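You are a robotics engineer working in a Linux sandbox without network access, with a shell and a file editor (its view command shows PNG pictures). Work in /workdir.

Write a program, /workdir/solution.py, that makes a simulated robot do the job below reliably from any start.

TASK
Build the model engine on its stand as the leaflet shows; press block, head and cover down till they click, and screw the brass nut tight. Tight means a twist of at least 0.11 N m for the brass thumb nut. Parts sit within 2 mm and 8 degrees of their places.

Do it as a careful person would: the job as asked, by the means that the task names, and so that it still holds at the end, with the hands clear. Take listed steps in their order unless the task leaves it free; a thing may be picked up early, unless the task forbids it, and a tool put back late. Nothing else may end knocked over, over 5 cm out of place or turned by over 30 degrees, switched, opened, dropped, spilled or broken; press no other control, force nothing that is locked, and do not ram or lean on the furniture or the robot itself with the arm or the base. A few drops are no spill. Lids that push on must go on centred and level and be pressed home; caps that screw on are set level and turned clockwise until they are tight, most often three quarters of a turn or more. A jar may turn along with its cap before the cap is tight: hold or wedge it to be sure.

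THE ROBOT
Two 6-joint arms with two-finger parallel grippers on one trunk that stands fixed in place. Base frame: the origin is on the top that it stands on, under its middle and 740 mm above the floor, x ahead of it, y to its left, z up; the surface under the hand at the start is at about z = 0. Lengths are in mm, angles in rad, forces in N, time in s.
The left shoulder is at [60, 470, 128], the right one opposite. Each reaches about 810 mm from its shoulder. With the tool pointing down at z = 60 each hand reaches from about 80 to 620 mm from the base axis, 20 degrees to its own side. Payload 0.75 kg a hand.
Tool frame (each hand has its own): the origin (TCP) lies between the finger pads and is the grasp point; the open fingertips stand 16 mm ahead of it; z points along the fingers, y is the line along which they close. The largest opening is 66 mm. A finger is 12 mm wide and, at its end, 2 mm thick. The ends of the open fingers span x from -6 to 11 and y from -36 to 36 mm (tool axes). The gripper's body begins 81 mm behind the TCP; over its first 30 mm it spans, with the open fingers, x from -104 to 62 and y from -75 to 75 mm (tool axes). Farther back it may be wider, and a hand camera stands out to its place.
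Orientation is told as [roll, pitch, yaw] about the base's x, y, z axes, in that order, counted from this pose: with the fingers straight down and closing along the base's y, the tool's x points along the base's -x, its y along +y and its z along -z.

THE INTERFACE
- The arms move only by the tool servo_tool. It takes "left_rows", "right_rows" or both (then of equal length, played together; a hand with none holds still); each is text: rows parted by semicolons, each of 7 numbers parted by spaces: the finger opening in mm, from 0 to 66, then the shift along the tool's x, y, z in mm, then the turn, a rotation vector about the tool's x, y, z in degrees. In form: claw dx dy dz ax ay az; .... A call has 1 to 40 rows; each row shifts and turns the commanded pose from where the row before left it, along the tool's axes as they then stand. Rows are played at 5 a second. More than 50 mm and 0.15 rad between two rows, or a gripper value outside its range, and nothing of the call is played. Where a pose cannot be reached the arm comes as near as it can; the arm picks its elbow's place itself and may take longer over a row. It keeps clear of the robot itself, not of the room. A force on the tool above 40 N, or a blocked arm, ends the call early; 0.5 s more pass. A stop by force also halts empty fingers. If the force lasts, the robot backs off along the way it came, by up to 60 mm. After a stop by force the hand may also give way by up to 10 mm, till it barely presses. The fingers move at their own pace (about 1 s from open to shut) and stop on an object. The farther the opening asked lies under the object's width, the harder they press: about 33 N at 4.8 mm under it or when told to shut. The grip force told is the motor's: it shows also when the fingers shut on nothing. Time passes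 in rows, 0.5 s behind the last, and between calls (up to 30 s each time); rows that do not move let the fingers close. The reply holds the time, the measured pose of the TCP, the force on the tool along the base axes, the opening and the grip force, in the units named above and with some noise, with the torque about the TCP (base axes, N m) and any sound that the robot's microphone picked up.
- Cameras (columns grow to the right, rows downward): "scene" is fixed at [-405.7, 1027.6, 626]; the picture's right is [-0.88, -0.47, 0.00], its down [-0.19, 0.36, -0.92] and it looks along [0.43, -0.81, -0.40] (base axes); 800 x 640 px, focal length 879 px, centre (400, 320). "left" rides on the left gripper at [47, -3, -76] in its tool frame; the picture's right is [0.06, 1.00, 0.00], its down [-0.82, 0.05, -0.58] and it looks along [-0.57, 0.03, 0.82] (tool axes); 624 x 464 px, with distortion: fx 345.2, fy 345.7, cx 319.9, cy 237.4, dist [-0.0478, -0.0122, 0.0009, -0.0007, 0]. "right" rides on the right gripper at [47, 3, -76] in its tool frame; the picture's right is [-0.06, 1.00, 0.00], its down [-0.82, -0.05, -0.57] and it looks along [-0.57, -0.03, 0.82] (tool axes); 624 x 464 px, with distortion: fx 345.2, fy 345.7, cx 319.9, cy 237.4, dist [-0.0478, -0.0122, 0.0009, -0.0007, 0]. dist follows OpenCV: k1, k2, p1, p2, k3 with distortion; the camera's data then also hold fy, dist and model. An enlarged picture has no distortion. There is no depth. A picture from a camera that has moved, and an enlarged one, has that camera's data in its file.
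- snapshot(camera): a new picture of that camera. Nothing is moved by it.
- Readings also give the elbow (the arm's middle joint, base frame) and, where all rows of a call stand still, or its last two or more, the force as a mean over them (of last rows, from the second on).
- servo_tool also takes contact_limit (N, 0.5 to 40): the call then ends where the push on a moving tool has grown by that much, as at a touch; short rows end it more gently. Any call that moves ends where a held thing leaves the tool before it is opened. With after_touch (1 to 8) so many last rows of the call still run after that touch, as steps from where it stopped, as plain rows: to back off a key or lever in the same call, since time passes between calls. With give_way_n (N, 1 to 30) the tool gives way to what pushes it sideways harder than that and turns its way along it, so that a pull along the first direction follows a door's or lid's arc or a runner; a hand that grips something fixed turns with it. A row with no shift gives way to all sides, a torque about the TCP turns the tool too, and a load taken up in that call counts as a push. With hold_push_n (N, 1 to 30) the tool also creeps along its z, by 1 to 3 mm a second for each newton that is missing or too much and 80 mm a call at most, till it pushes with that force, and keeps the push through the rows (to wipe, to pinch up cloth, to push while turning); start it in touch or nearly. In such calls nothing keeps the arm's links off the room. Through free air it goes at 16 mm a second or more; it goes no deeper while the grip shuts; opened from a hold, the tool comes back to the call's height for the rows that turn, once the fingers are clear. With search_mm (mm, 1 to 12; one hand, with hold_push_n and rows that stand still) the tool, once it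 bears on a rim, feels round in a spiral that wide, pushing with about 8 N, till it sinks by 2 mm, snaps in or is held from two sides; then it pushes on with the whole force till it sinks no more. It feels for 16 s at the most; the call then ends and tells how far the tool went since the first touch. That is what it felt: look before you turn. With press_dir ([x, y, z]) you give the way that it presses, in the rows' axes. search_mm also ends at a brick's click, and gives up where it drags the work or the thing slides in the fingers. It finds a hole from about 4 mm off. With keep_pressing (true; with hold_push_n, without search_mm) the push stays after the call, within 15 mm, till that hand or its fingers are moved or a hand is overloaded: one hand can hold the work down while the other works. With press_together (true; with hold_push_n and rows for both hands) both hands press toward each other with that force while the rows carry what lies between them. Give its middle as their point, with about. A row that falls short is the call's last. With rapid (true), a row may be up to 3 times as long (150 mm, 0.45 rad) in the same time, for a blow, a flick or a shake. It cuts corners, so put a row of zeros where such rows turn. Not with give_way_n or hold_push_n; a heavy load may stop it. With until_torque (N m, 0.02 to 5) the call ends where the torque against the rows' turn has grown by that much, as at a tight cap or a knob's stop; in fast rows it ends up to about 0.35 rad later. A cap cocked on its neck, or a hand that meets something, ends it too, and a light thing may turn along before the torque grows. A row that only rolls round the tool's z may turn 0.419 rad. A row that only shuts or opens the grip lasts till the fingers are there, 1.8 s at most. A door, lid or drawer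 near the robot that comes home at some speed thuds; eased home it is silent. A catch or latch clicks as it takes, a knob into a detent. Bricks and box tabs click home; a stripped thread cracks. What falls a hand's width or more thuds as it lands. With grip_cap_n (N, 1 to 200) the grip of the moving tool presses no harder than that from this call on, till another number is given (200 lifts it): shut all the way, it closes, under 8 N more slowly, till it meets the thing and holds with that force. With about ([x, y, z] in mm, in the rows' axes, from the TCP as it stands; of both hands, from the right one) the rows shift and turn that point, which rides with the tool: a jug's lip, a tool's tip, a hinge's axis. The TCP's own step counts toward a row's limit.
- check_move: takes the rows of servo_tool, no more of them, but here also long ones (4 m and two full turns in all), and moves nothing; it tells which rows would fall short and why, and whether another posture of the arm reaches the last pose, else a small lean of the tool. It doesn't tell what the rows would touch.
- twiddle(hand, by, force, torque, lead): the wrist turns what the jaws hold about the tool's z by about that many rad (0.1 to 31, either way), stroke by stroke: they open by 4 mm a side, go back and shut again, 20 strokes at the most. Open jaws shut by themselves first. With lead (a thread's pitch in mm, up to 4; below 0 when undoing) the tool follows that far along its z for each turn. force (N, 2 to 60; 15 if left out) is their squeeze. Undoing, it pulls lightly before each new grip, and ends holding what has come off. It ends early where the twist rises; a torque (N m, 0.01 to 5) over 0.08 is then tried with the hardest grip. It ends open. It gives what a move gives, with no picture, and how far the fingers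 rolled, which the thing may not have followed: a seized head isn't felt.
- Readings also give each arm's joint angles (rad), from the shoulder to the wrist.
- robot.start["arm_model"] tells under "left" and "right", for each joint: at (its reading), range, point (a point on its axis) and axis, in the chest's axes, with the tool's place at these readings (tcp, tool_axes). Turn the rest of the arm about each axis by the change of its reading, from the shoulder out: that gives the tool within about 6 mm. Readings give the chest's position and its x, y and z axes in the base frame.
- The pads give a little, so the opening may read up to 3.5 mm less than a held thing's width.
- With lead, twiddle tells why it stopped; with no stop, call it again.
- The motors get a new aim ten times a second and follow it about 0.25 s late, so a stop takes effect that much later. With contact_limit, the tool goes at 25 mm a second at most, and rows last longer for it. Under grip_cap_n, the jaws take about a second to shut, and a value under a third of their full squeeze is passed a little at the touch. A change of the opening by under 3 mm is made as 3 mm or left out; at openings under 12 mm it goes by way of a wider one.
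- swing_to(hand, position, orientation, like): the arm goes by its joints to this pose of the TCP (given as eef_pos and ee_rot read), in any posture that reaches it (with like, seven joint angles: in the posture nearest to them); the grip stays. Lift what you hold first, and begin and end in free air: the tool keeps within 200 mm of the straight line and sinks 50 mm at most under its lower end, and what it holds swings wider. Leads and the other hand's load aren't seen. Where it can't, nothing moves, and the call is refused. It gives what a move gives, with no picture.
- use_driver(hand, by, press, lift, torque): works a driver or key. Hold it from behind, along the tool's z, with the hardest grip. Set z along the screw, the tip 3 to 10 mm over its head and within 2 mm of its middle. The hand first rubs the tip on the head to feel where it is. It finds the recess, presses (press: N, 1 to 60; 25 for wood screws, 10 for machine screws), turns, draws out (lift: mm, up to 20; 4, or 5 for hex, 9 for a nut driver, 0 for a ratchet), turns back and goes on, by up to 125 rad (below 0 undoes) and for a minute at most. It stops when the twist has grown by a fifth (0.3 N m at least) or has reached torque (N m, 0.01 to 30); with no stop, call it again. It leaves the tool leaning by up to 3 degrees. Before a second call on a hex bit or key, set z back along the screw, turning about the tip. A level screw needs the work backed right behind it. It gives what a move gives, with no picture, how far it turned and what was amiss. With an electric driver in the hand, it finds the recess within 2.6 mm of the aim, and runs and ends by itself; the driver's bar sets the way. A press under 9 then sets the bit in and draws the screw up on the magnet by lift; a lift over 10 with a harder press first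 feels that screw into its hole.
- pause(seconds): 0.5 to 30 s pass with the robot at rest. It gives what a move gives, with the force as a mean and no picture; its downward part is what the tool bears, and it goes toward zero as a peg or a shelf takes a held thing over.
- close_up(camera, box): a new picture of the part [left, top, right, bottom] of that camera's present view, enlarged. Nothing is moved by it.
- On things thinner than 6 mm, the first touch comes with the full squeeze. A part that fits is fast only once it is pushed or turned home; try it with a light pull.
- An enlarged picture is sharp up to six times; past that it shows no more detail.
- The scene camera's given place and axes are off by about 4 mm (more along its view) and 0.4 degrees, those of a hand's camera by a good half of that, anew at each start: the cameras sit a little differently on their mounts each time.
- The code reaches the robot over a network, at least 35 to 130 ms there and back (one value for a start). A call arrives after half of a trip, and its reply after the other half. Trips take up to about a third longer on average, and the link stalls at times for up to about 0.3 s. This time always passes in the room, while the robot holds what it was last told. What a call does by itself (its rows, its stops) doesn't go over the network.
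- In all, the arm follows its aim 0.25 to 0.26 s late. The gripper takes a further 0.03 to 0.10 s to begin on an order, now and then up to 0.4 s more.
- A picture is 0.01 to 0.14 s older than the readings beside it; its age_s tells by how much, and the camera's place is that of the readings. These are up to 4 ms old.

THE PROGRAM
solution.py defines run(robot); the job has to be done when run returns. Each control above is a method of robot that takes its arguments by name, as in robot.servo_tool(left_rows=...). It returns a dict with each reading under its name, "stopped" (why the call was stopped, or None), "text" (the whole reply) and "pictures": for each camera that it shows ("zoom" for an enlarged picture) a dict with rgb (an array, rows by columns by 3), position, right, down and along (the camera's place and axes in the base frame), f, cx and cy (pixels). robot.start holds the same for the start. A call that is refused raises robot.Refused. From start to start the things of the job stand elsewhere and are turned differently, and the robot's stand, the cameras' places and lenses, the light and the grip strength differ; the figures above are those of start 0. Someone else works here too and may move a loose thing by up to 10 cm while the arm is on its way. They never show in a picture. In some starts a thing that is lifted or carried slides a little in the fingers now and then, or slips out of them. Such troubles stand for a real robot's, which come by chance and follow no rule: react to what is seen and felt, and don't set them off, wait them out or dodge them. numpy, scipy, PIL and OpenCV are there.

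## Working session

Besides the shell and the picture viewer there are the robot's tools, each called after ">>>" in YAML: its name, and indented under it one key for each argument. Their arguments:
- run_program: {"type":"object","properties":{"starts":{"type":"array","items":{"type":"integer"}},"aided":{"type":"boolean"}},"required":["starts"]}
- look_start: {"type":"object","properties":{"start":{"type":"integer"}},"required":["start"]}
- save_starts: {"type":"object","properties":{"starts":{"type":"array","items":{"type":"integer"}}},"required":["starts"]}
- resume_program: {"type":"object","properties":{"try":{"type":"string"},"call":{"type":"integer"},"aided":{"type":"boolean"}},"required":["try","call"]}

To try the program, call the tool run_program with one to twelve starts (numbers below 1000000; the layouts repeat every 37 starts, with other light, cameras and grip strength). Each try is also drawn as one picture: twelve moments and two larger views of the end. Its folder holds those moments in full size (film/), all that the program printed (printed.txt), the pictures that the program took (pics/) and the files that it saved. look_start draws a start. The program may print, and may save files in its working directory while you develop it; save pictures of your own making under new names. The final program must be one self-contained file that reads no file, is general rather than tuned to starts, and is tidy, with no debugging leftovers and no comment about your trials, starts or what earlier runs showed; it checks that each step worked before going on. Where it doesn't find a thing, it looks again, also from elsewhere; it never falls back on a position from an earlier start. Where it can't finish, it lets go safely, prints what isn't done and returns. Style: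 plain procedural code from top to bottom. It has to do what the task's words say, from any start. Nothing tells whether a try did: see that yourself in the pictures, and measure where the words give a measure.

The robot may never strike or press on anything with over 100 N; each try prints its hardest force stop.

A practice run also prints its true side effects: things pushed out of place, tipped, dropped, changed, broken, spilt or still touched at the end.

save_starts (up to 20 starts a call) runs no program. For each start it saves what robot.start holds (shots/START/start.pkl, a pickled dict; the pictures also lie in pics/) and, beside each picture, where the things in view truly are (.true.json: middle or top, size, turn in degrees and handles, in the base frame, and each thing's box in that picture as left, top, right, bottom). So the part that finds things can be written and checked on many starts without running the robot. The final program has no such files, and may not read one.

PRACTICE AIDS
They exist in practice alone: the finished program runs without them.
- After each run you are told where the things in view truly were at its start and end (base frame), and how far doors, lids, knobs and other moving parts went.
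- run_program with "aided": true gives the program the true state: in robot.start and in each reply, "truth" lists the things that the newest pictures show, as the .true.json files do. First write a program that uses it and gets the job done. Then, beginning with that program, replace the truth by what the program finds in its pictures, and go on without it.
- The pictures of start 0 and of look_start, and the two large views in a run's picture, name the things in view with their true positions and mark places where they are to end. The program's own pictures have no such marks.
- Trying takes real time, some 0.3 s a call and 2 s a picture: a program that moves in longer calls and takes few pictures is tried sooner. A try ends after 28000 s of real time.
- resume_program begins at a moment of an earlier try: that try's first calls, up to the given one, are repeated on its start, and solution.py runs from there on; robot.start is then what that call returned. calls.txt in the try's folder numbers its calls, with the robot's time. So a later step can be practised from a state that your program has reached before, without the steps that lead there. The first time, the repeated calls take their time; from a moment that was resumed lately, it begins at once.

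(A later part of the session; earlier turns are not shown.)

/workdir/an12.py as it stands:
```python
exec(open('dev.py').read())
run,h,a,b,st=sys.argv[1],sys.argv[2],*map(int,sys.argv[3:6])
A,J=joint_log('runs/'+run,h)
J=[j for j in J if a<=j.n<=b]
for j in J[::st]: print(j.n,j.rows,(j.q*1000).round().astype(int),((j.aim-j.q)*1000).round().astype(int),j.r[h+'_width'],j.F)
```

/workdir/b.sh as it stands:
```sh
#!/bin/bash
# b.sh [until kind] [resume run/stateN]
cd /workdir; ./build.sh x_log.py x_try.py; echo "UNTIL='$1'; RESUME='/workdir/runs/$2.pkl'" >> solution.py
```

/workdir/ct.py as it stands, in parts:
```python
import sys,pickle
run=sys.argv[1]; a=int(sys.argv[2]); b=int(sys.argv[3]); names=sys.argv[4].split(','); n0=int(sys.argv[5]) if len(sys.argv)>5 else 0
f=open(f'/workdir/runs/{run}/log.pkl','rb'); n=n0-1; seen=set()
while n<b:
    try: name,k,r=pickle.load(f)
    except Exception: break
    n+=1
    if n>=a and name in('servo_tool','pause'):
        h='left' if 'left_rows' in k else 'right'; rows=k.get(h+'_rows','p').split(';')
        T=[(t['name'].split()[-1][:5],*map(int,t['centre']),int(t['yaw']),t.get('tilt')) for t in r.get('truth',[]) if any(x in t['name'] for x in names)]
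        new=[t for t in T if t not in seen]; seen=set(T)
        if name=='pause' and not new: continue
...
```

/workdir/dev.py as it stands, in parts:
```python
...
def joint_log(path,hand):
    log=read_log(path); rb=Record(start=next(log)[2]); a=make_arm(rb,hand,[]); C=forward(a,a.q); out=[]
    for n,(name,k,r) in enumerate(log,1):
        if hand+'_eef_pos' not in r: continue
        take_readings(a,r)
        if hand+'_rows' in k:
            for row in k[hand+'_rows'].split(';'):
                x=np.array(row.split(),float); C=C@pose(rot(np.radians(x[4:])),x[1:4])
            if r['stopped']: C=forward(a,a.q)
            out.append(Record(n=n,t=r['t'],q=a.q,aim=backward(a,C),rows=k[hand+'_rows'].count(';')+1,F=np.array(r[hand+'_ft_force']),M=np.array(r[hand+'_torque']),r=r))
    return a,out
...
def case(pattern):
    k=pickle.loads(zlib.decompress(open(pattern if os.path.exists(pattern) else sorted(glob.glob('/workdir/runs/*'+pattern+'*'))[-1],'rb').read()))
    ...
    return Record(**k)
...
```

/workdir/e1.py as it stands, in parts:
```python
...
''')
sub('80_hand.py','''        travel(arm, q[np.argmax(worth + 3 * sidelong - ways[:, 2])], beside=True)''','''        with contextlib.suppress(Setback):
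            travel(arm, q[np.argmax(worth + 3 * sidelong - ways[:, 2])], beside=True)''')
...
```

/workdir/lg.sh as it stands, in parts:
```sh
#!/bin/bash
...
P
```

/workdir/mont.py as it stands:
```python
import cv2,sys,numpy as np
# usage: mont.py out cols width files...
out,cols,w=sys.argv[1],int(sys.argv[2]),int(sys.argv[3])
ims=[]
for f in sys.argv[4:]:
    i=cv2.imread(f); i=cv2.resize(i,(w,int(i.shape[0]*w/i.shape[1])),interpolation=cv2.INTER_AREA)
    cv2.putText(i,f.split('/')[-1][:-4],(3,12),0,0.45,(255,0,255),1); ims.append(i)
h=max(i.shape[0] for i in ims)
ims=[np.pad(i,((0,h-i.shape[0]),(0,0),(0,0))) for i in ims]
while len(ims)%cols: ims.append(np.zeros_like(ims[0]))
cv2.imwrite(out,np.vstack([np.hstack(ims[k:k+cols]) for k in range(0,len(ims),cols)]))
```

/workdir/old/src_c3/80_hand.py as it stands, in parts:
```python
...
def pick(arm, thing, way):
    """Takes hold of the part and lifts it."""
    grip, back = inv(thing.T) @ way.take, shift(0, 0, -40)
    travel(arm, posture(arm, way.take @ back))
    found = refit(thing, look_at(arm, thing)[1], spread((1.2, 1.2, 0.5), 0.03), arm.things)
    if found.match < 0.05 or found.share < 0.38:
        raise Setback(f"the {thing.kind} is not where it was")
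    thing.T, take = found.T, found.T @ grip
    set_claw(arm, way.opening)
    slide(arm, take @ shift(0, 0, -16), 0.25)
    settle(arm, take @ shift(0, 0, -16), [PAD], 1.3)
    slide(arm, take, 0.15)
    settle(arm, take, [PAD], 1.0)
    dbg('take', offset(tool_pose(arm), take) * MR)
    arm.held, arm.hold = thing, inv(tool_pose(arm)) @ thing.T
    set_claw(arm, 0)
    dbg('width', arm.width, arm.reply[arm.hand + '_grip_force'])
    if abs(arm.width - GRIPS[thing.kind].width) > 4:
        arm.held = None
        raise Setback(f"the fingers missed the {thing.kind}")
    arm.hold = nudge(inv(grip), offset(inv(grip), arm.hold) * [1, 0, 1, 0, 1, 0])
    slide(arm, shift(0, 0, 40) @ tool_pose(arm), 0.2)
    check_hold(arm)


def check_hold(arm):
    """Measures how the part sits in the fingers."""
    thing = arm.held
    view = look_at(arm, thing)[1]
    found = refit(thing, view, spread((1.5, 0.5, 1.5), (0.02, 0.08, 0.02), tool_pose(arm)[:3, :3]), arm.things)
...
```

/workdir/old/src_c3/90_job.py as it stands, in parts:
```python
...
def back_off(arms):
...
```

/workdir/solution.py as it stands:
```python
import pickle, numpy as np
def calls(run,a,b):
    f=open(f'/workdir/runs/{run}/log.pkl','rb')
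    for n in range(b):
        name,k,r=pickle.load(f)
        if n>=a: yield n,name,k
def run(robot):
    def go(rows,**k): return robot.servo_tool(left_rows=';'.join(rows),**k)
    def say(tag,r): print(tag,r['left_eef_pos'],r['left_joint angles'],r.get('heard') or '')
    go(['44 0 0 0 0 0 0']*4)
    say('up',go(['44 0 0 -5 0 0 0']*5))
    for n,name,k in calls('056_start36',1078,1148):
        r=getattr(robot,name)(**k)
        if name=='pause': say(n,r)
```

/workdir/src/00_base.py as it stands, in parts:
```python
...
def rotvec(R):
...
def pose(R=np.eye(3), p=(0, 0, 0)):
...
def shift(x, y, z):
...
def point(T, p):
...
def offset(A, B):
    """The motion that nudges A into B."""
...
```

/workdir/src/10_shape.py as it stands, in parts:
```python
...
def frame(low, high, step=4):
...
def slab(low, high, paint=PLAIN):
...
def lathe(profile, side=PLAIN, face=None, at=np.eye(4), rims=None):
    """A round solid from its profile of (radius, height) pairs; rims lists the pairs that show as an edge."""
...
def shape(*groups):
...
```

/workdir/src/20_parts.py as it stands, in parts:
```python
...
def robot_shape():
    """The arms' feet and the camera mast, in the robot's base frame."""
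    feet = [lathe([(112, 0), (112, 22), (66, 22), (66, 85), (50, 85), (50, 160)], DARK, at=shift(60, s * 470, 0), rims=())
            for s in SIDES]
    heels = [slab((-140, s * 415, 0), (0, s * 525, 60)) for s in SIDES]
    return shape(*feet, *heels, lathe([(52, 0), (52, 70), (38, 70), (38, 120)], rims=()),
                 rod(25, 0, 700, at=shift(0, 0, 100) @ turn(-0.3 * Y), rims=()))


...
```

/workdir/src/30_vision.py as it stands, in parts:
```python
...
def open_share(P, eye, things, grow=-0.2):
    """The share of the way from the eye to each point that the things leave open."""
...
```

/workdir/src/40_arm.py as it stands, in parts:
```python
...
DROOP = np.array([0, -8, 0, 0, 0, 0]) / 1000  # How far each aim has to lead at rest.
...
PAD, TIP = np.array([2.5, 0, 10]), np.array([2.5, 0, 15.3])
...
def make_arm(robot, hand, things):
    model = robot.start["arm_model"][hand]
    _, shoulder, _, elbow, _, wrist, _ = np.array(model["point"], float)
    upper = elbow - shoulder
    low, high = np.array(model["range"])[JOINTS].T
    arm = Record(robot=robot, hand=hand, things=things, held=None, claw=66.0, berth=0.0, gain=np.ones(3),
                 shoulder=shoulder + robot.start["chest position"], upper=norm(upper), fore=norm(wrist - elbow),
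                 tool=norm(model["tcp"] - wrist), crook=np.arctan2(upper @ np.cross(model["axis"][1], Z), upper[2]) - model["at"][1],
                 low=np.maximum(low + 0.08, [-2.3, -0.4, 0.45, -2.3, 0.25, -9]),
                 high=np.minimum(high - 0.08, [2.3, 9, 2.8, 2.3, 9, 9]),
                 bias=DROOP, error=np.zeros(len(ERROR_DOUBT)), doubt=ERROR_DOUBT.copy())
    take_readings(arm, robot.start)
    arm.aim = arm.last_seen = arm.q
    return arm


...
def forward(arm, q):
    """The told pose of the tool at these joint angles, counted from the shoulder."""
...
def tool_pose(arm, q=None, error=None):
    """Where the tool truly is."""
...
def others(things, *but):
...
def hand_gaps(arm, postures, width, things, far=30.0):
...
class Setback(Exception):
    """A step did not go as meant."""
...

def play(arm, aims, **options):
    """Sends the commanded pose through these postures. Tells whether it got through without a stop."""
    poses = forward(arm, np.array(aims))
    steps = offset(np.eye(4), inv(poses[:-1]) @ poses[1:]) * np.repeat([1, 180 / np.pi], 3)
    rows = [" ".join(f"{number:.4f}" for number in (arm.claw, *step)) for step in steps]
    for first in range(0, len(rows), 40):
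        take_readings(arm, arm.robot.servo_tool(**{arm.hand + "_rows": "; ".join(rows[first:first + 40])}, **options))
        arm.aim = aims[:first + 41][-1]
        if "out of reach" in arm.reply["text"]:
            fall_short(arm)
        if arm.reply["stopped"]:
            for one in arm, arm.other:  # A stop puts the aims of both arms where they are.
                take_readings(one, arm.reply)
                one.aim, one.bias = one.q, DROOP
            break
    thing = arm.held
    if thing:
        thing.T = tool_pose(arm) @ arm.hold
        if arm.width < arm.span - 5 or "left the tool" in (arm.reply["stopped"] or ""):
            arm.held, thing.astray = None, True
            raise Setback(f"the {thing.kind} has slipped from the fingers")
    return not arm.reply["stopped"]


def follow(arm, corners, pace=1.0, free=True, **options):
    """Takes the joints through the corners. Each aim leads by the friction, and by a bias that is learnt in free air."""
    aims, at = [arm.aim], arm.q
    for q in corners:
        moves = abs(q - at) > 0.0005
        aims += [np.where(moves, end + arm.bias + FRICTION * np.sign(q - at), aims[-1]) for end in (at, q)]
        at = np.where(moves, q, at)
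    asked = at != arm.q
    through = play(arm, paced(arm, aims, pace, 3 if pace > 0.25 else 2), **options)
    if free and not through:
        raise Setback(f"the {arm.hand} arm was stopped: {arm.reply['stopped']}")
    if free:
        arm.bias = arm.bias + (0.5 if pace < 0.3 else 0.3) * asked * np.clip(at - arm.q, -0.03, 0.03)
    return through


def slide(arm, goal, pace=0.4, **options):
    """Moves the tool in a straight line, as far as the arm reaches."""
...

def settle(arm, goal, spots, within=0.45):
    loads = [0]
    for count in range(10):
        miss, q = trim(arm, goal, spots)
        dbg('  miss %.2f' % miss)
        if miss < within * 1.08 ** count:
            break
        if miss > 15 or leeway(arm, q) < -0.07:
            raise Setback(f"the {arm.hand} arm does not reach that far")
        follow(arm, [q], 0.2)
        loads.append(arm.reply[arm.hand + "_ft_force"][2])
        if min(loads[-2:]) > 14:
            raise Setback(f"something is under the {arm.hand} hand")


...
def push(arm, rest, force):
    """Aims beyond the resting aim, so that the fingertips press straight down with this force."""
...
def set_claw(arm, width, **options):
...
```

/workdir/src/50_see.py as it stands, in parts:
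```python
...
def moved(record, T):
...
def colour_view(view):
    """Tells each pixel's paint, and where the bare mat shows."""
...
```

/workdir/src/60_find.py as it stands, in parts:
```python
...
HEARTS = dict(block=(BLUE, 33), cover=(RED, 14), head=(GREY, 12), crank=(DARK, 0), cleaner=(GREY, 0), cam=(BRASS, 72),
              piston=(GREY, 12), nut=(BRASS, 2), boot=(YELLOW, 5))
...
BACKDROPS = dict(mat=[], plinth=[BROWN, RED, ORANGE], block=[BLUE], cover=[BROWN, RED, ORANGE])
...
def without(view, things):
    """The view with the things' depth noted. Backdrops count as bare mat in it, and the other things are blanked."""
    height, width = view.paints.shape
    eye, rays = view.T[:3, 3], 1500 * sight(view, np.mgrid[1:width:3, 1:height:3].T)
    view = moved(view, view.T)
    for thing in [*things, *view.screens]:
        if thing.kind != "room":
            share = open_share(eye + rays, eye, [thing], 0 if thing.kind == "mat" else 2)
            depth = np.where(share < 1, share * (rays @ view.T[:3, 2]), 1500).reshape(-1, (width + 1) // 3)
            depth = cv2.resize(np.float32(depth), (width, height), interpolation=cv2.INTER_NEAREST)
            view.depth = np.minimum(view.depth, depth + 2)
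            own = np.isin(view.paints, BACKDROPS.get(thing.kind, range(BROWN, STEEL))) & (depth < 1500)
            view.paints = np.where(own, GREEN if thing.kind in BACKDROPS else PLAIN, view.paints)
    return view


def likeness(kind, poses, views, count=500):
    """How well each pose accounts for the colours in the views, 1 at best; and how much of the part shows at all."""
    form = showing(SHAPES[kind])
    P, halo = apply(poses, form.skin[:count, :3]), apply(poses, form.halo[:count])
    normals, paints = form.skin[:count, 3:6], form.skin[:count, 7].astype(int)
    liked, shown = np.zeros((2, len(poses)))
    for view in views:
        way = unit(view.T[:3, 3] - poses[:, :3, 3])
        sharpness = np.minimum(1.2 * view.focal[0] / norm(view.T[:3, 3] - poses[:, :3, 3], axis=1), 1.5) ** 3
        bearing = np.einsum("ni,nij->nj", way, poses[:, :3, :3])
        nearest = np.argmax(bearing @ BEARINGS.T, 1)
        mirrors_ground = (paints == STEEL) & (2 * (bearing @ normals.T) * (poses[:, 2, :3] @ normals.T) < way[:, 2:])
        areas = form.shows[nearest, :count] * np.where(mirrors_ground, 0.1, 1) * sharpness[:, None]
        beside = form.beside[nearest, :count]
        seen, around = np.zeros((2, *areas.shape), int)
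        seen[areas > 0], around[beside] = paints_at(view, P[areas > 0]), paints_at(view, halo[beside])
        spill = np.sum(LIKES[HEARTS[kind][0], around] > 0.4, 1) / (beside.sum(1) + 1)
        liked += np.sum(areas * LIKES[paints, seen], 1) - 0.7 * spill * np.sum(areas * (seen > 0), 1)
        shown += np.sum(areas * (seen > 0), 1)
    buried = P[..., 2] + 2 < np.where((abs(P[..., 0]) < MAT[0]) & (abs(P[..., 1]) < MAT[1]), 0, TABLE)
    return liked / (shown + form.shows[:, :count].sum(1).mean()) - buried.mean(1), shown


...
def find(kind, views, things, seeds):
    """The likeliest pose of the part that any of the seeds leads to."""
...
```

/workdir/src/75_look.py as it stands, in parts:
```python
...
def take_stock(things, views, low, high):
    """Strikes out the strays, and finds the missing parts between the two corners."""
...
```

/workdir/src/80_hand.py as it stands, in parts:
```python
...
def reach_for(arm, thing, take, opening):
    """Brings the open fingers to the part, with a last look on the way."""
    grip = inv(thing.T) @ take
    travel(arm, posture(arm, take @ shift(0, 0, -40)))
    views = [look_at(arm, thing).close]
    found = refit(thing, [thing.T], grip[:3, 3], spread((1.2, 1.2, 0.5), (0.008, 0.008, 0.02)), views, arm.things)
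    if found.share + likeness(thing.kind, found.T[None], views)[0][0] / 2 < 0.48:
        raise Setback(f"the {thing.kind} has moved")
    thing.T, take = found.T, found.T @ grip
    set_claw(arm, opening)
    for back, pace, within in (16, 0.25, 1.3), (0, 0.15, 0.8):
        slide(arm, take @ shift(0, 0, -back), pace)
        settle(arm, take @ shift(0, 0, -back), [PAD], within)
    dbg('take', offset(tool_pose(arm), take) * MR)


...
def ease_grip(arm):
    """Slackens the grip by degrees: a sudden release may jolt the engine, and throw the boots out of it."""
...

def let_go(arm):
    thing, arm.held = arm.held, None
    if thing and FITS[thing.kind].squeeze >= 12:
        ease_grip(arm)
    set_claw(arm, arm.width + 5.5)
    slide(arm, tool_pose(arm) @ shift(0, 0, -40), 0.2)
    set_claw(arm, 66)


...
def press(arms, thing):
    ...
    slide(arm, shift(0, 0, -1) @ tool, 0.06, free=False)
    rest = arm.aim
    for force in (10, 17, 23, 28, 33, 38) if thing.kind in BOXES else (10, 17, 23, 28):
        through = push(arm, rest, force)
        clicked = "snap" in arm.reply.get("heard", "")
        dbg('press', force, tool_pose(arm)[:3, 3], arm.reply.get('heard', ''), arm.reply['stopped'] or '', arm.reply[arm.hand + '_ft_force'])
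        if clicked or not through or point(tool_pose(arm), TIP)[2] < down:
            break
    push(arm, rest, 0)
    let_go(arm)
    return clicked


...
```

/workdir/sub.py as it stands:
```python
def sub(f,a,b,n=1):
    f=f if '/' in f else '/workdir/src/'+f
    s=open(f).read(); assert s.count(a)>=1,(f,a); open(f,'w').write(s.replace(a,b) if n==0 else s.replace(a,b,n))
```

```bash
cd /workdir; cat > e2.py <<'E'
exec(open('sub.py').read())
sub('40_arm.py','''def play(arm, aims, **options):
    """Sends the commanded pose through these postures. Tells whether it got through without a stop."""
    poses = forward(arm, np.array(aims))
    steps = offset(np.eye(4), inv(poses[:-1]) @ poses[1:]) * np.repeat([1, 180 / np.pi], 3)
    rows = [" ".join(f"{number:.4f}" for number in (arm.claw, *step)) for step in steps]
''','''def row_for(arm, step):
    """One row as text. The robot takes tenths of a mm and hundredths of a degree; the rest is carried to the next row."""
    step = arm.owed @ step
    shifts, turns = step[:3, 3].round(1), np.degrees(rotvec(step[:3, :3])).round(2)
    arm.owed = inv(pose(rot(np.radians(turns)), shifts)) @ step
    return " ".join(f"{number:.2f}" for number in (arm.claw, *shifts, *turns))


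def play(arm, aims, **options):
    """Sends the commanded pose through these postures. Tells whether it got through without a stop."""
    poses = forward(arm, np.array(aims))
    rows = [row_for(arm, step) for step in inv(poses[:-1]) @ poses[1:]]
''')
sub('40_arm.py','''                 bias=DROOP, error=''','''                 owed=np.eye(4), bias=DROOP, error=''')
sub('20_parts.py','''    """The arms' feet and the camera mast, in the robot's base frame."""''','''    """The arms' feet, the camera mast and the bounds of the room on both sides, in the robot's base frame."""''')
sub('20_parts.py','''    return shape(*feet, *heels, lathe(''','''    walls = [slab((-400, y, 0), (900, y + 200, 900)) for y in (-820, 800)]
    return shape(*feet, *heels, *walls, lathe(''')
E
python e2.py; ./lg.sh 056_start35 946 1060 | cut -c1-150 | head -70; python ct.py 056_start35 955 966 nut
```

```text
[946 1387] engine 0.58 785 [-0.33 -0.05 1.92]
[946 1387] refit cleaner 2 0.67 211 [ 0.37 -0.23 -3.37 -6.68 7.88 542.01]
[946 1387] inspect [-0.19 0. -0.04] tilt 0.006
[946 1387] === STEP nut
[952 1396] examine nut [ 0.73 0.42 53.66 1. ] [ 331.45 -161.83 -2.89] [0.39 0.15 0.73]
[952 1396] inspect [ 332. -147.82 -177.39] tilt 0.019
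[952 1396] PLAN nut 12.6 right 26 [ 0.53 0.01 -0.85] True
[955 1406] refit nut 1 0.65 36 [-0.37 0.01 -0.28 12.33 -6.12 -1.64] ~3.34 ~1.68 ~1.08 ~2.83 ~2.85
[963 1417] SETBACK something is under the right hand
[973 1432] examine nut [ 0.76 0.48 61.47 1. ] [ 331.09 -162.05 -2.89] [-0.05 -0.34 0.24]
[973 1432] inspect [ 331.64 -148.05 -177.38] tilt 0.028
[973 1432] PLAN nut 43.6 right 26 [ 0.67 0.02 -0.74] True
[976 1440] refit nut 1 0.54 34 [ -0.23 0.17 0.21 5.58 -10.66 -0.79] ~1.31 ~0.31 ~4.35 ~4.13
[983 1449] SETBACK something is under the right hand
[992 1459] examine nut [ 0.73 0.65 82.94 1. ] [ 331.2 -161.98 -3.27] [ 0.25 -0.13 -0.68]
[992 1459] inspect [ 331.75 -147.97 -177.76] tilt 0.004
[992 1459] PLAN nut 31.4 right 26 [ 0.54 0.08 -0.84] True
[995 1469] refit nut 1 0.67 36 [-0.1 0.03 0.03 8.35 -1.79 -0.02] ~0.47 ~2.85 ~1.44
[1001 1478] SETBACK something is under the right hand
[1011 1490] examine nut [ 0.74 0.57 73.36 1. ] [ 331.34 -161.93 -3.15] [ 0.22 -0.07 0.06]
[1011 1490] inspect [ 331.89 -147.93 -177.64] tilt 0.007
[1011 1490] PLAN nut 84.9 right 26 [ 0.69 0. -0.72] True
[1011 1490] SETBACK the fingers cannot get at the nut
[1017 1503] examine nut [ 0.76 0.55 70.48 1. ] [ 331.19 -162.06 -3.07] [-0.15 -0.13 0.08]
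[1017 1503] inspect [ 331.7 -147.95 -177.56] tilt 0.010
[1017 1503] PLAN nut 26.5 right 26 [ 0.54 0.03 -0.84] True
[1020 1512] refit nut 1 0.67 36 [-0.19 0.12 -0.08 -6.75 6.05 0.26] ~1.00 ~2.70 ~2.28
[1025 1520] SETBACK something is under the right hand
[1035 1533] examine nut [ 0.73 0.52 67.04 1. ] [ 330.81 -162.22 -2.86] [-0.13 -0.21 0.34]
[1035 1533] inspect [ 331.34 -148.11 -177.35] tilt 0.029
[1035 1533] PLAN nut 66.0 right 26 [ 0.67 0.05 -0.74] True
[1038 1545] refit nut 1 0.60 37 [ -0.11 0.21 -0.14 5.86 -13.41 -0.89] ~1.24 ~4.62 ~4.34
[1044 1554] SETBACK the right arm was stopped: stopped in row 3 (right hand): the force on the tool passed its limit at 41 N (the readings are from af
[1053 1566] examine nut [ 0.73 0.51 65.67 1. ] [ 331.39 -161.86 -3.23] [ 0.57 0.11 -0.35]
[1053 1566] inspect [ 331.83 -147.82 -177.73] tilt 0.007
[1053 1566] PLAN nut 10.3 right 26 [ 0.55 -0.03 -0.83] True
[1056 1572] refit nut 1 0.66 36 [-0.45 -0.27 -0.22 -2.07 5.07 -0.66] ~1.34 ~1.19 ~0.71
[1060 1578] take [-0.17 -0.65 -0.65 5.39 1.95 -2.68]

956 1409 r 2 38.0 w 37.4 0.0 F 0.3 2.9 -0.5   ('nut', 58, -326, 7, 72, 0)
957 1410 r 2 38.0 w 37.4 0.1 F -0.6 3.5 0.4  
958 1412 r 5 38.0 w 37.4 0.0 F 0.8 1.2 4.7  
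959 1413 r 2 38.0 w 37.4 0.0 F -1.8 -0.7 1.8  
960 1414 r 2 38.0 w 37.4 0.1 F 0.5 -1.5 1.6  
961 1415 r 4 38.0 w 37.4 0.0 F -2.0 8.2 15.1  
962 1416 r 2 38.0 w 37.4 0.1 F -1.8 8.4 20.9  
963 1417 r 2 38.0 w 37.4 0.1 F -1.1 8.8 20.5  
964 1418 r 2 42.9 w 41.8 0.1 F -3.8 6.5 22.0  
965 1419 r 2 42.9 w 41.8 0.3 F -3.8 6.4 22.3  
966 1421 r 8 42.9 w 42.5 0.0 F 0.4 -0.1 -6.3  
```

```bash
cd /workdir; ls runs/056_start35/s095[25]* runs/056_start31/s079*; python mont.py v/a.png 3 420 runs/056_start35/s095[25]*.jpg runs/056_start31/s07[89]*.jpg; ./lg.sh 056_start31 780 850 | cut -c1-150 | head -30; python ct.py 056_start31 789 799 boot | cut -c1-120
```

```text
runs/056_start31/s0791_0_fit_boot.jpg
runs/056_start35/s0952_0_ex_nut.jpg
runs/056_start35/s0952_1_ex_nut.jpg
runs/056_start35/s0955_0_fit_nut.jpg
[782 1235] engine 0.66 979 [-0.44 0.01 -0.07]
[782 1235] refit boot 2 0.69 57 [ -0.22 0.28 -0.75 -4.47 2.57 -1518.36]
[782 1235] inspect [-0.16 0.35 -0.43] tilt 0.003
[782 1235] === STEP boot
[788 1242] examine boot [ 0.68 0.6 80.04 -0.03] [411.54 -82.87 -2.14] [-0.98 0.89 0.86]
[788 1242] inspect [ 369.94 -10.87 -180.63] tilt 1.601
[788 1242] PLAN boot 12.7 right 14 [ 0.44 0.17 -0.88] True
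[790 1261] locate right False 0.91 8 False [ 0.05 -0.02 -0. -0.02 -0.03 -2.91] 1.1 6
[791 1261] refit boot 1 0.67 38 [ 1.14 0.16 -1.41 -15.85 17.59 -11.42] ~1.50 ~0.47 ~2.91 ~3.02
[797 1271] SETBACK something is under the right hand
[807 1285] examine boot [ 0.78 0.59 69. -0.02] [411.9 -82.61 -3.71] [-0.61 0.37 0.05]
[807 1285] inspect [ 370.3 -10.62 -182.23] tilt 1.586
[807 1285] PLAN boot 11.6 right 14 [ 0.3 0.29 -0.91] True
[810 1293] refit boot 1 0.56 28 [ 0.03 0.46 -0.11 2.44 -2.35 -8.33] ~0.92 ~3.81 ~3.97 ~3.97 ~3.86 ~3.86 ~3.87 ~3.87 ~3.85 ~3.79 ~3.63
[824 1313] take [ 2.73 1.73 -4.84 -0.1 -5.51 3.93]
[826 1316] width 12.7 11.6
[827 1319] put 2.105419171081335
[833 1327] refit boot 2 0.57 48 [ 1.54 0.65 0.42 -33.2 0.56 -5.05] ~50.72
[835 1337] put 1.2291664900811259
[842 1352] refit boot 2 0.49 37 [ 0.11 0.25 -0.41 1.95 -9.85 -14. ] ~15.56
[843 1356] SETBACK the right arm does not reach that far
[844 1357] put 1.1260045374303418

789 1261 r 34 66.0 w 66.0 0.0 F 0.4 1.5 5.6   ('boot', 248, 19, 189, 138, 0) ('boot', 248, 48, 189, 176, 0) ('boot', 248
792 1265 r 2 21.0 w 21.4 0.0 F 2.6 1.9 -0.1  
793 1266 r 4 21.0 w 21.4 0.1 F 0.5 2.1 4.4  
794 1267 r 2 21.0 w 21.4 0.1 F -0.3 3.0 3.4  
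795 1269 r 4 21.0 w 20.1 0.0 F -4.7 4.1 19.4  
796 1270 r 2 21.0 w 20.1 0.2 F -5.7 5.5 26.6  
797 1271 r 2 21.0 w 19.5 0.0 F -6.9 9.1 32.4   ('boot', 237, -406, 7, 43, 90)
798 1272 r 2 25.0 w 23.6 0.0 F -1.9 -2.2 -0.4  stopped in row 1 (right hand): the force on the tool passed 
799 1273 r 2 25.0 w 23.6 0.0 F -5.1 -4.4 7.3  
```

View /workdir/v/a.png

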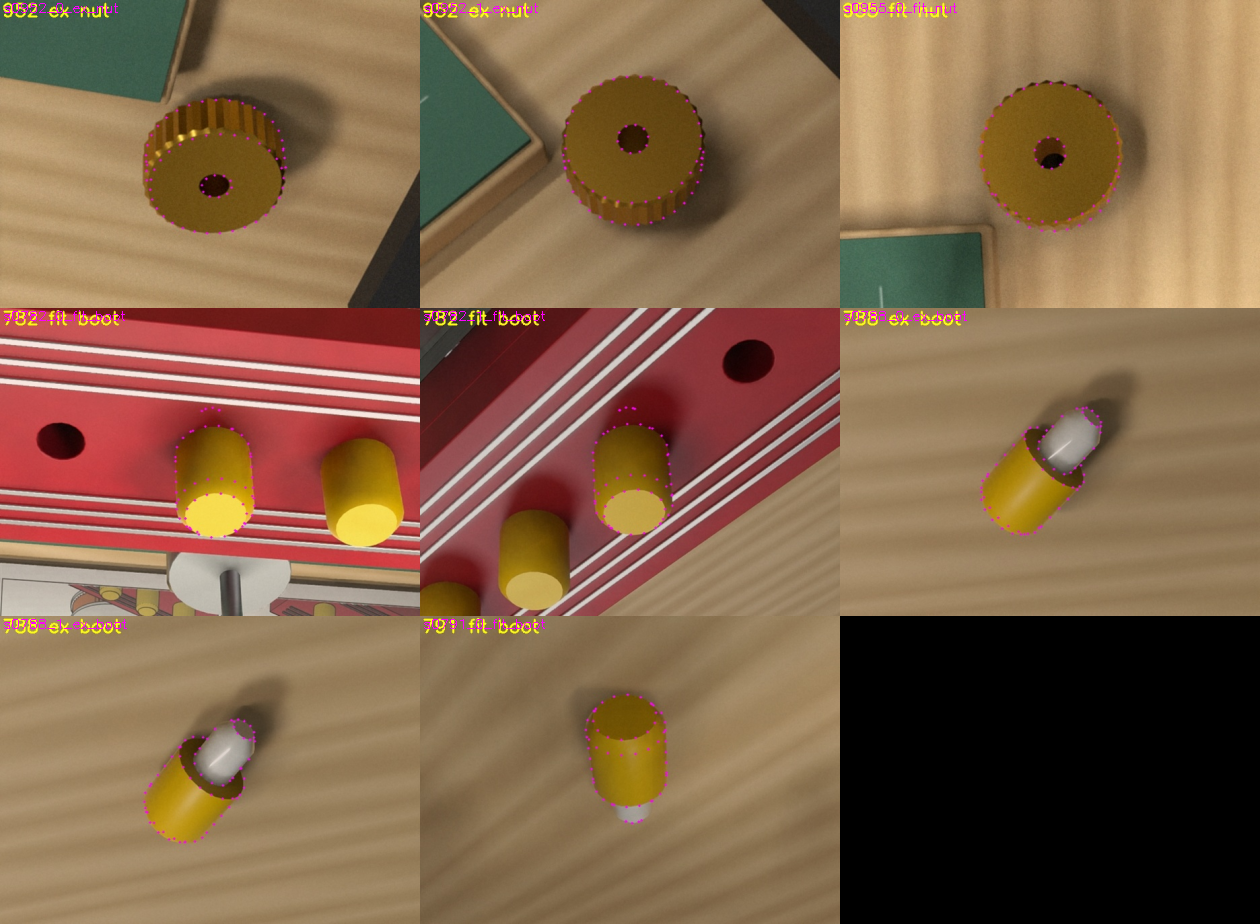

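```bash
cd /workdir; python an12.py 056_start31 right 793 799 1;  python an12.py 056_start31 right 811 846 1; ./lg.sh 056_start31 925 945 | cut -c1-150
```

```text
793 4 [ 846 -142 2541 -522 1069 1867] [-4 15  5 -6 -2 -1] 21.4 [0.5 2.1 4.4]
794 2 [ 840 -142 2542 -522 1068 1860] [-4 16  7 -6 -6  0] 21.4 [-0.3  3.   3.4]
795 4 [ 816 -101 2561 -551 1006 1878] [ -9  19  12 -10  -9   7] 20.1 [-4.7  4.1 19.4]
796 2 [ 816 -101 2561 -551 1005 1878] [-15  19  19 -12 -17   1] 20.1 [-5.7  5.5 26.6]
797 2 [ 817 -102 2562 -553 1002 1878] [-20  19  22 -12 -18   1] 19.5 [-6.9  9.1 32.4]
798 2 [ 816 -112 2569 -552 1004 1875] [0 0 0 0 0 0] 23.6 [-1.9 -2.2 -0.4]
799 2 [ 818 -109 2568 -554 1007 1876] [-2 -3  0  2 -3 -1] 23.6 [-5.1 -4.4  7.3]
811 2 [  958  -323  2623  -565  1054 -1127] [ -2 -11   6   4   1  -2] 27.0 [0.7 0.8 0.6]
812 2 [  958  -323  2623  -565  1054 -1127] [ -2 -11   6   4   2  -3] 27.0 [0.4 0.9 0.5]
813 4 [  903  -256  2657  -619   946 -1086] [-6 -3 12  0 -9  3] 27.0 [0.2 1.9 5.3]
814 4 [  882  -220  2674  -645   888 -1060] [-22  16  19 -24 -33  11] 27.0 [-3.7  6.2 13.5]
815 3 [  881  -222  2675  -645   885 -1061] [-29  27  23 -34 -44  16] 27.0 [-3.7  6.7 13.9]
816 3 [  881  -222  2675  -645   885 -1061] [-36  37  28 -46 -56  20] 27.0 [-2.8  7.2 10.8]
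817 3 [  880  -223  2675  -645   885 -1062] [-43  47  32 -57 -69  26] 27.0 [-3.7  7.  14.1]
818 3 [  878  -223  2675  -643   883 -1065] [-48  58  37 -69 -80  34] 27.0 [-1.7  4.6 10.8]
819 3 [  881  -224  2676  -646   883 -1061] [-56  69  40 -78 -91  37] 27.0 [-1.2  7.6 13.3]
820 3 [  879  -225  2676  -644   882 -1064] [ -61   80   44  -91 -102   44] 27.0 [-4.6  5.6 15. ]
821 3 [  879  -224  2676  -645   881 -1064] [ -67   91   48 -102 -113   50] 27.0 [-2.4  5.7 10.3]
822 3 [  878  -225  2677  -645   882 -1065] [ -73  102   51 -113 -124   57] 27.0 [-2.7  7.1 12.4]
823 3 [  879  -222  2675  -646   884 -1061] [ -80  110   56 -123 -137   60] 27.0 [-3.   5.2 14.3]
824 2 [  880  -222  2676  -646   884 -1061] [ -87  120   60 -134 -149   64] 27.0 [-1.9  4.3 10.8]
825 2 [  881  -220  2675  -645   885 -1065] [ -88  118   61 -135 -150   69] 12.7 [-1.2  5.2 10. ]
826 2 [  881  -221  2675  -646   884 -1066] [ -88  119   61 -134 -149   70] 12.7 [-2.2  5.5 10. ]
827 8 [  871  -362  2584  -606  1088 -1172] [ -78   66   62  -67 -137    7] 12.7 [ 0.6 -0.3 -6.1]
828 19 [  681   298  1598  1021  1292 -1699] [-24  36  60  18 -11 -91] 12.7 [-7.1 -6.7 -1.2]
834 20 [  701   275  1613  1014  1281 -1720] [ -26   10   74   25    0 -106] 12.7 [ 4.4  3.8 -2.9]
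835 12 [  701   288  1536   877  1237 -1521] [-25  12  71  27 -20 -95] 12.7 [ 2.8  2.5 -2.4]
837 17 [ 688  413 1650 -424 1426 -797] [-21  57  58 -30 -84   8] 12.7 [2.5 1.1 1.7]
843 6 [ 696  413 1636 -418 1428 -804] [-22  23  52 -19 -88  -3] 12.7 [ 2.1  1.2 -4.9]
844 6 [ 698  383 1591 -434 1503 -836] [-23  17  58 -21 -87   1] 12.7 [-0.3  0.6 -6.6]
846 32 [ 283  338 1741  409 1122 1463] [-25  71  13  -3 -56 -55] 12.7 [-6.6 -1.9  2.4]
 ~0.60
[926 1499] down 1 [-0.15 0.32 1.41 2.43 -0.79 0.67] 4.5 feet [-0.14 0.33 1.4 ]
[927 1500] down -1.2 [ 0.15 0.24 -0.9 4.16 -1.4 -4.32] 4.3 feet [ 0.18 0.4 -0.91]
[940 1522] SETBACK the right arm does not reach there
```

```bash
cd /workdir; sed -i 's/C=C@pose(rot(np.radians(x\[4:\])),x\[1:4\])/C=C@pose(rot(np.radians(x[4:].round(2))),x[1:4].round(1))/' dev.py; cat > an15.py <<'E'
exec(open('dev.py').read())
for run in '056_start32','056_start33','056_start34','056_start5':
  for h in 'left','right':
    A,J=joint_log('runs/'+run,h)
    B=[]
    for a,b in zip(J,J[1:]):
        d=b.q-a.q
        B.append(np.where((abs(d)>.01)&(b.F[2]<10),b.aim-b.q-FRICTION*np.sign(d),np.nan))
    print(run,h,*[(np.nanpercentile(B,p,axis=0)*1000).round().astype(int) for p in (2,50,98)])
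E
python an15.py
```

```text
056_start32 left [-11 -16 -17 -17 -14  -6] [ 2 -3  1 -7 -2  4] [13 26 14 11  9 17]
056_start32 right [-10 -13 -18 -16  -9 -13] [ 0 -3 -3  5  1 -1] [16 23  9 19 11 16]
056_start33 left [-15 -20 -16 -12 -17 -13] [ 1 -1  1 -4 -1  1] [11 26 23 15 11 17]
056_start33 right [-10 -18 -16 -19 -15 -11] [ 0 -3  0  2 -1  0] [14 24 15 13  9 15]
056_start34 left [-17 -14 -22 -11 -14 -18] [-1 -3 -2  2 -2 -1] [12 26 15 18 10 13]
056_start34 right [ -8 -22 -15 -15 -15 -11] [ 0 -5  3  1 -2  0] [13 25 24 10  6 14]
056_start5 left [-10 -16 -16 -15 -13 -11] [ 2 -6  2 -5 -3  2] [16 25 15 14  5 12]
056_start5 right [ -8 -11 -17 -18  -9 -15] [ 0 -1 -4  4  1 -1] [15 28  7 20 10 15]
```

```bash
cd /workdir; cat > e2.py <<'E'
exec(open('sub.py').read())
sub('40_arm.py','''        arm.bias = arm.bias + (0.5 if pace < 0.3 else 0.3) * asked * np.clip(at - arm.q, -0.03, 0.03)
''','''        lesson = (0.5 if pace < 0.3 else 0.3) * asked * np.clip(at - arm.q, -0.03, 0.03)
        arm.bias = np.clip(arm.bias + lesson, -0.04, 0.04)
''')
sub('40_arm.py','''def settle(arm, goal, spots, within=0.45):
    loads = [0]
''','''def settle(arm, goal, spots, within=0.45):
    """Corrects the tool's pose in small steps, till the spots (tool frame) are where the goal puts them."""
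    loads = [arm.reply[arm.hand + "_ft_force"][2]]
''')
sub('80_hand.py','''    for back, pace, within in (16, 0.25, 1.3), (0, 0.15, 0.8):
        slide(arm, take @ shift(0, 0, -back), pace)
        settle(arm, take @ shift(0, 0, -back), [PAD], within)
    dbg('take', offset(tool_pose(arm), take) * MR)
''','''    slide(arm, take @ shift(0, 0, -16), 0.25)
    settle(arm, take @ shift(0, 0, -16), [PAD], 1.3)
    close_in(arm, take)


def close_in(arm, take):
    """Goes the last bit to the part. Should the fingertips touch down a little early, a higher grip will do."""
    bias = arm.bias
    with contextlib.suppress(Setback):
        slide(arm, take, 0.15)
        settle(arm, take, [PAD], 0.8)
    miss = point(tool_pose(arm), PAD) - point(take, PAD)
    dbg('take', offset(tool_pose(arm), take) * MR)
    if norm(miss) > 3 or arm.reply[arm.hand + "_ft_force"][2] > 14:
        arm.bias = bias
        slide(arm, shift(0, 0, 0.5) @ tool_pose(arm), 0.15, free=False)
        dbg('EASED', offset(tool_pose(arm), take) * MR, arm.reply[arm.hand + "_ft_force"])
    if norm((point(tool_pose(arm), PAD) - point(take, PAD)) / (6, 6, 5.5)) > 1:
        raise Setback(f"something is in the way of the {arm.hand} hand")
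''')
sub('80_hand.py','''def let_go(arm):
    thing, arm.held = arm.held, None
    if thing and FITS[thing.kind].squeeze >= 12:
        ease_grip(arm)
    set_claw(arm, arm.width + 5.5)
    slide(arm, tool_pose(arm) @ shift(0, 0, -40), 0.2)
    set_claw(arm, 66)
''','''def back_off(arm):
    slide(arm, tool_pose(arm) @ shift(0, 0, -40), 0.2)
    set_claw(arm, 66)


def let_go(arm):
    """Opens the fingers, so that they have no less room outside than inside, and draws them back."""
    thing, arm.held = arm.held, None
    if thing and FITS[thing.kind].squeeze >= 12:
        ease_grip(arm)
    spares = np.arange(2.75, 9)
    room = np.hstack([hand_gaps(arm, arm.q[None], arm.width + 2 * spare, others(arm.things, thing)) for spare in spares])
    able = np.minimum.accumulate((room > np.minimum(room[:, :1] - 0.5, spares)).all(0))
    dbg('spare', spares[able][-1])
    set_claw(arm, arm.width + 2 * spares[able][-1])
    back_off(arm)
''')
sub('80_hand.py','''    push(arm, rest, 0)
    let_go(arm)
''','''    push(arm, rest, 0)
    back_off(arm)
''')
E
python e2.py; ./lg.sh 056_start2 1340 1560 | grep -v -E "^ ~|engine|down" | cut -c1-140 | head -60
```

```text
[1342 2081] refit nut 2 0.44 55 [ 0.18 0.83 -0.89 15.34 -20.12 0.33]
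[1342 2081] inspect [ 0.18 0.83 -0.89] tilt 0.025
[1342 2081] === STEP boot
[1348 2088] refit boot 2 0.16 16 [ 0.09 -0.23 7.53 6.78 33.67 1.27]
[1354 2096] refit boot 2 0.22 22 [ -0.31 1.7 -2.3 -77.76 -28.09 1.82]
[1354 2096] SETBACK the boot is not home
[1354 2096] === STEP boot
[1360 2105] stray? boot [ 41.57 -70.8 183.63] True
[1360 2105] refit boot 2 0.21 23 [ -0.23 -1.59 12.05 -40.1 -49.82 -1.13]
[1366 2114] stray? boot [ 41.57 -70.8 183.63] True
[1366 2114] refit boot 2 0.20 21 [ -1. 1.95 -6.58 20.3 -17.93 1.47]
[1366 2114] SETBACK the boot is not home
[1366 2114] === STEP boot
[1379 2138] stray? boot [ 12.56 -71.69 183.88] True
[1379 2138] stock boot [0. 0. 0.] [0. 0. 0.]
[1379 2138] stock boot [0. 0. 0.] [0. 0. 0.]
[1379 2138] stock boot [0. 0. 0.] [0. 0. 0.]
[1379 2138] stock boot [0. 0. 0.] [0. 0. 0.]
[1379 2138] stock boot [0. 0. 0.] [0. 0. 0.]
[1379 2138] stock boot [0. 0. 0.] [0. 0. 0.]
[1385 2158] refit boot 2 0.28 30 [ 1.02 -0.5 11.21 8.61 27.56 -0.72]
[1391 2166] refit boot 2 0.23 26 [ -1.73 0.65 1.43 26.59 -88.91 0.31]
[1391 2166] SETBACK the boot is not home
[1391 2166] === STEP boot
[1397 2173] stray? boot [-14.92 -71.73 191.05] True
[1397 2173] refit boot 2 0.27 27 [ -1.92 -0.85 7.27 50.13 -108.88 -0.87]
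[1403 2182] stray? boot [-14.92 -71.73 191.05] True
[1403 2182] refit boot 2 0.17 18 [ 2.65 1.17 5.62 -68.53 131.22 0.43]
[1403 2182] SETBACK the boot is not home
[1403 2182] === STEP boot
[1417 2209] stray? boot [-41.47 -71.43 191.29] True
[1417 2209] stock boot [-45.23 -71.44 183.3 ] [0.38 0.51 0.74]
[1417 2209] stock boot [-25.09 -42.27 169.83] [0.18 0.52 0.35]
[1417 2209] stock boot [0. 0. 0.] [0. 0. 0.]
[1417 2209] stock boot [0. 0. 0.] [0. 0. 0.]
[1417 2209] stock boot [0. 0. 0.] [0. 0. 0.]
[1417 2209] stock boot [0. 0. 0.] [0. 0. 0.]
[1424 2236] stray? boot [-25.09 -42.27 169.83] True
[1424 2236] examine boot [ 0.24 0.55 56.59 0.93] [-44.86 -71.88 183.48] [ 0.37 -0.44 0.18]
[1437 2261] stock boot [ -3.5 -75.81 183.16] [0.29 0.42 0.69]
[1437 2261] stock boot [0. 0. 0.] [0. 0. 0.]
[1437 2261] stock boot [0. 0. 0.] [0. 0. 0.]
[1437 2261] stock boot [0. 0. 0.] [0. 0. 0.]
[1437 2261] stock boot [0. 0. 0.] [0. 0. 0.]
[1437 2261] stock boot [0. 0. 0.] [0. 0. 0.]
[1444 2284] examine boot [ 0.29 0.47 48.49 0.94] [-44.82 -71.19 183.28] [ 0.04 0.68 -0.2 ]
[1444 2284] inspect [-2.64 0.52 4.84] tilt 0.360
[1444 2284] PLAN boot 4.5 left 14 [ 0.17 -0.02 -0.99] True
[1447 2294] refit boot 1 0.83 33 [-0.51 -0.16 0.21 -3.22 -0.25 -7.1 ] ~1.39 ~1.47 ~0.84 ~0.97 ~0.98 ~0.86
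[1455 2306] take [ 0.53 -0.3 1.31 2.07 -10.73 -7. ]
[1457 2309] width 12.9 13.1
[1458 2311] put 1.565995209870349
[1464 2320] refit boot 2 0.76 38 [ 0.31 -0.3 0.8 -1.57 -9.3 1. ] ~1.81
[1470 2325] refit boot 2 0.74 36 [-0.02 0.03 0.08 -0.76 -2. 0.02] ~2.53 ~1.41 ~1.03 ~0.81 ~0.34
[1481 2335] refit boot 2 0.68 26 [ 0.07 -0.14 -0.58 3.2 5.78 -0.01]
[1481 2335] high [ 0.19 -0.38 0.67]
[1496 2357] refit boot 2 0.69 58 [ 0.57 0.43 -1.51 -0.03 -5.18 825.82]
[1496 2357] inspect [ 0.76 0.08 -0.84] tilt 0.007
[1496 2357] === STEP boot
[1502 2366] examine boot [ 0.28 0.65 77.84 0. ] [ -3.58 -75.71 183.09] [-0.07 0.1 -0.07]
```

```bash
cd /workdir; cat > e2.py <<'E'
exec(open('sub.py').read())
s=open('src/60_find.py').read()
a=s.index('    view = moved(view, view.T)\n    for thing in [*things, *view.screens]:'); b=s.index('def likeness')
s=s[:a]+'''    view, things = moved(view, view.T), [thing for thing in [*things, *view.screens] if thing.kind != "room"]
    depths = []
    for thing in things:
        share = open_share(eye + rays, eye, [thing], 0 if thing.kind == "mat" else 2)
        depth = np.where(share < 1, share * (rays @ view.T[:3, 2]), np.inf).reshape(-1, (width + 1) // 3)
        depths.append(cv2.resize(np.float32(depth), (width, height), interpolation=cv2.INTER_NEAREST))
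        view.depth = np.minimum(view.depth, depths[-1] + 2)
    for thing, depth in zip(things, depths):
        own = np.isin(view.paints, BACKDROPS.get(thing.kind, range(BROWN, STEEL))) & (depth < view.depth + 8)
        view.paints = np.where(own, GREEN if thing.kind in BACKDROPS else PLAIN, view.paints)
    return view


'''+s[b:]
open('src/60_find.py','w').write(s)
E
python e2.py; cat > t9.py <<'E'
exec(open('dev.py').read()); QUIET[0]=True
from multiprocessing import Pool
def one(p):
    k=case(p); n=len(k.things); t0=time.process_time(); DBG.clear()
    take_stock(k.things,k.views,k.low,k.high)
    cnt={kind:sum(s[0]==kind for s in STEPS)-sum(t.kind==kind for t in k.things) for kind in HEARTS}
    S=[a for a in DBG if a[0]=='stock']
    return p[5:28],'%.0fs'%(time.process_time()-t0),'missing',{a:b for a,b in cnt.items() if b},[(a[1],a[2].round().tolist(),a[3].round(2).tolist()) for a in S if (n>8 or a[3][0]<.17) and a[3][0]>0]
with Pool(2) as P:
    for r in P.imap(one,[p for a in sys.argv[1:] for p in sorted(glob.glob('runs/'+a))]): print(*r)
E
python t9.py '056_start2/c1[34]*stock*' '056_start4/c13*stock*' '056_start*/c00[34]*stock*' '055_start*/c00[34]*stock*'
```

```text
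Still running in the background as job /tmp/bash_jobs.1000/075da9418f54 (pid 17170).
```

```bash
cd /workdir; cat /tmp/bash_jobs.1000/075da9418f54/std*; top -b -n1 | head -15
```

```text
top - 06:31:22 up 1 day,  1:11,  0 users,  load average: 3.64, 3.40, 1.90
Tasks: 85 total, 4 running, 81 sleep, 0 d-sleep, 0 stopped, 0 zombie
%Cpu(s):100.0 us,  0.0 sy,  0.0 ni,  0.0 id,  0.0 wa,  0.0 hi,  0.0 si,  0.0 st 
MiB Mem :   3984.7 total,   2911.5 free,    926.7 used,    413.2 buff/cache     
MiB Swap:      0.0 total,      0.0 free,      0.0 used.   3058.1 avail Mem 

  PID USER      PR  NI    VIRT    RES    SHR S  %CPU  %MEM     TIME+ COMMAND
17179 agent     20   0  768808 308340  24248 R 116.1   7.6   9:45.64 python3.13
17178 agent     20   0  759844 299176  24192 R  77.4   7.3   9:42.75 python3.13
  448 643       20   0    7672   1124    988 S   4.8   0.0   0:05.60 memfd:sea+
    1 root      10 -10   67288  14552   9900 S   0.0   0.4   6:31.69 process_a+
    2 root      20   0       0      0      0 S   0.0   0.0   0:00.02 kthreadd
    3 root      20   0       0      0      0 S   0.0   0.0   0:00.00 pool_work+
    4 root       0 -20       0      0      0 I   0.0   0.0   0:00.00 kworker/R+
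    5 root       0 -20       0      0      0 I   0.0   0.0   0:00.00 kworker/R+
```

```bash
cd /workdir; cat /tmp/bash_jobs.1000/075da9418f54/std* | cut -c1-330
```

```text
056_start2/c1379_stock. 13s missing {} [('boot', [-45.0, -71.0, 183.0], [0.3, 0.44, 0.68]), ('boot', [44.0, -89.0, 183.0], [0.39, 0.56, 0.7])]
056_start2/c1417_stock. 14s missing {} [('boot', [-4.0, -76.0, 183.0], [0.53, 0.71, 0.74]), ('boot', [44.0, -89.0, 182.0], [0.5, 0.66, 0.76]), ('boot', [-18.0, -53.0, 183.0], [0.42, 0.55, 0.75])]
056_start2/c1437_stock. 12s missing {} [('boot', [-18.0, -53.0, 183.0], [0.53, 0.69, 0.78]), ('boot', [-4.0, -76.0, 183.0], [0.44, 0.65, 0.67]), ('boot', [44.0, -89.0, 183.0], [0.39, 0.56, 0.69])]
056_start4/c1333_stock. 3s missing {'boot': 1} []
056_start4/c1359_stock. 5s missing {'boot': 1} [('boot', [-15.0, -75.0, 184.0], [0.3, 0.44, 0.67])]
056_start4/c1379_stock. 5s missing {'boot': 1} [('boot', [-15.0, -75.0, 183.0], [0.34, 0.48, 0.69])]
056_start18/c0032_stock 100s missing {} []
056_start2/c0033_stock. 104s missing {} []
056_start31/c0033_stock 93s missing {} []
056_start32/c0033_stock 93s missing {} []
056_start33/c0033_stock 86s missing {} []
056_start34/c0033_stock 92s missing {} []
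056_start35/c0033_stock 93s missing {} []
056_start36/c0032_stock 90s missing {} []
056_start4/c0033_stock. 95s missing {} [('piston', [-405.0, -34.0, 14.0], [0.14, 0.29, 0.48])]
056_start5/c0033_stock. 95s missing {} []
055_start21/c0032_stock 86s missing {} []
055_start22/c0032_stock 89s missing {} []
055_start23/c0033_stock 77s missing {} []
055_start24/c0033_stock 81s missing {} []
055_start25/c0033_stock 97s missing {} []
055_start26/c0032_stock 96s missing {} []
055_start27/c0033_stock 93s missing {} []
055_start28/c0033_stock 89s missing {} []
055_start29/c0033_stock 86s missing {} []
055_start30/c0033_stock 84s missing {} []
```

```bash
cd /workdir; cat > t7.py <<'E'
exec(open('dev.py').read()); QUIET[0]=True
for p in sorted(glob.glob('runs/056_start4/c1[37][46]*find_boot*')):
    k=case(p)
    for v in k.views: colour_view(v)
    V=[without(v,k.things) for v in k.views]
    f=find('boot',V,k.things,list(k.seeds)); print(p,f.T[:3,3],f.match,f.share,f.support)
E
python t7.py; python final.py; ./b.sh
```

```text
runs/056_start4/c1346_find_boot.pkl [-14.89 -75.35 183.25] 0.5887671679890385 0.5505344201654098 55.60397643670638
runs/056_start4/c1366_find_boot.pkl [-15.15 -74.83 182.49] 0.5631197058602789 0.47276611402333363 48.22214363038003
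runs/056_start4/c1747_find_boot.pkl [-34.94 -85.83 182.52] 0.7157203302225531 0.6805621708479821 79.62577398921391
runs/056_start4/c1767_find_boot.pkl [-35.09 -85.89 182.24] 0.6953083383827517 0.5565330946131626 65.11437206974003
unused top: {'run'}
2046 lines; long: [(369, 133), (541, 133)]
```

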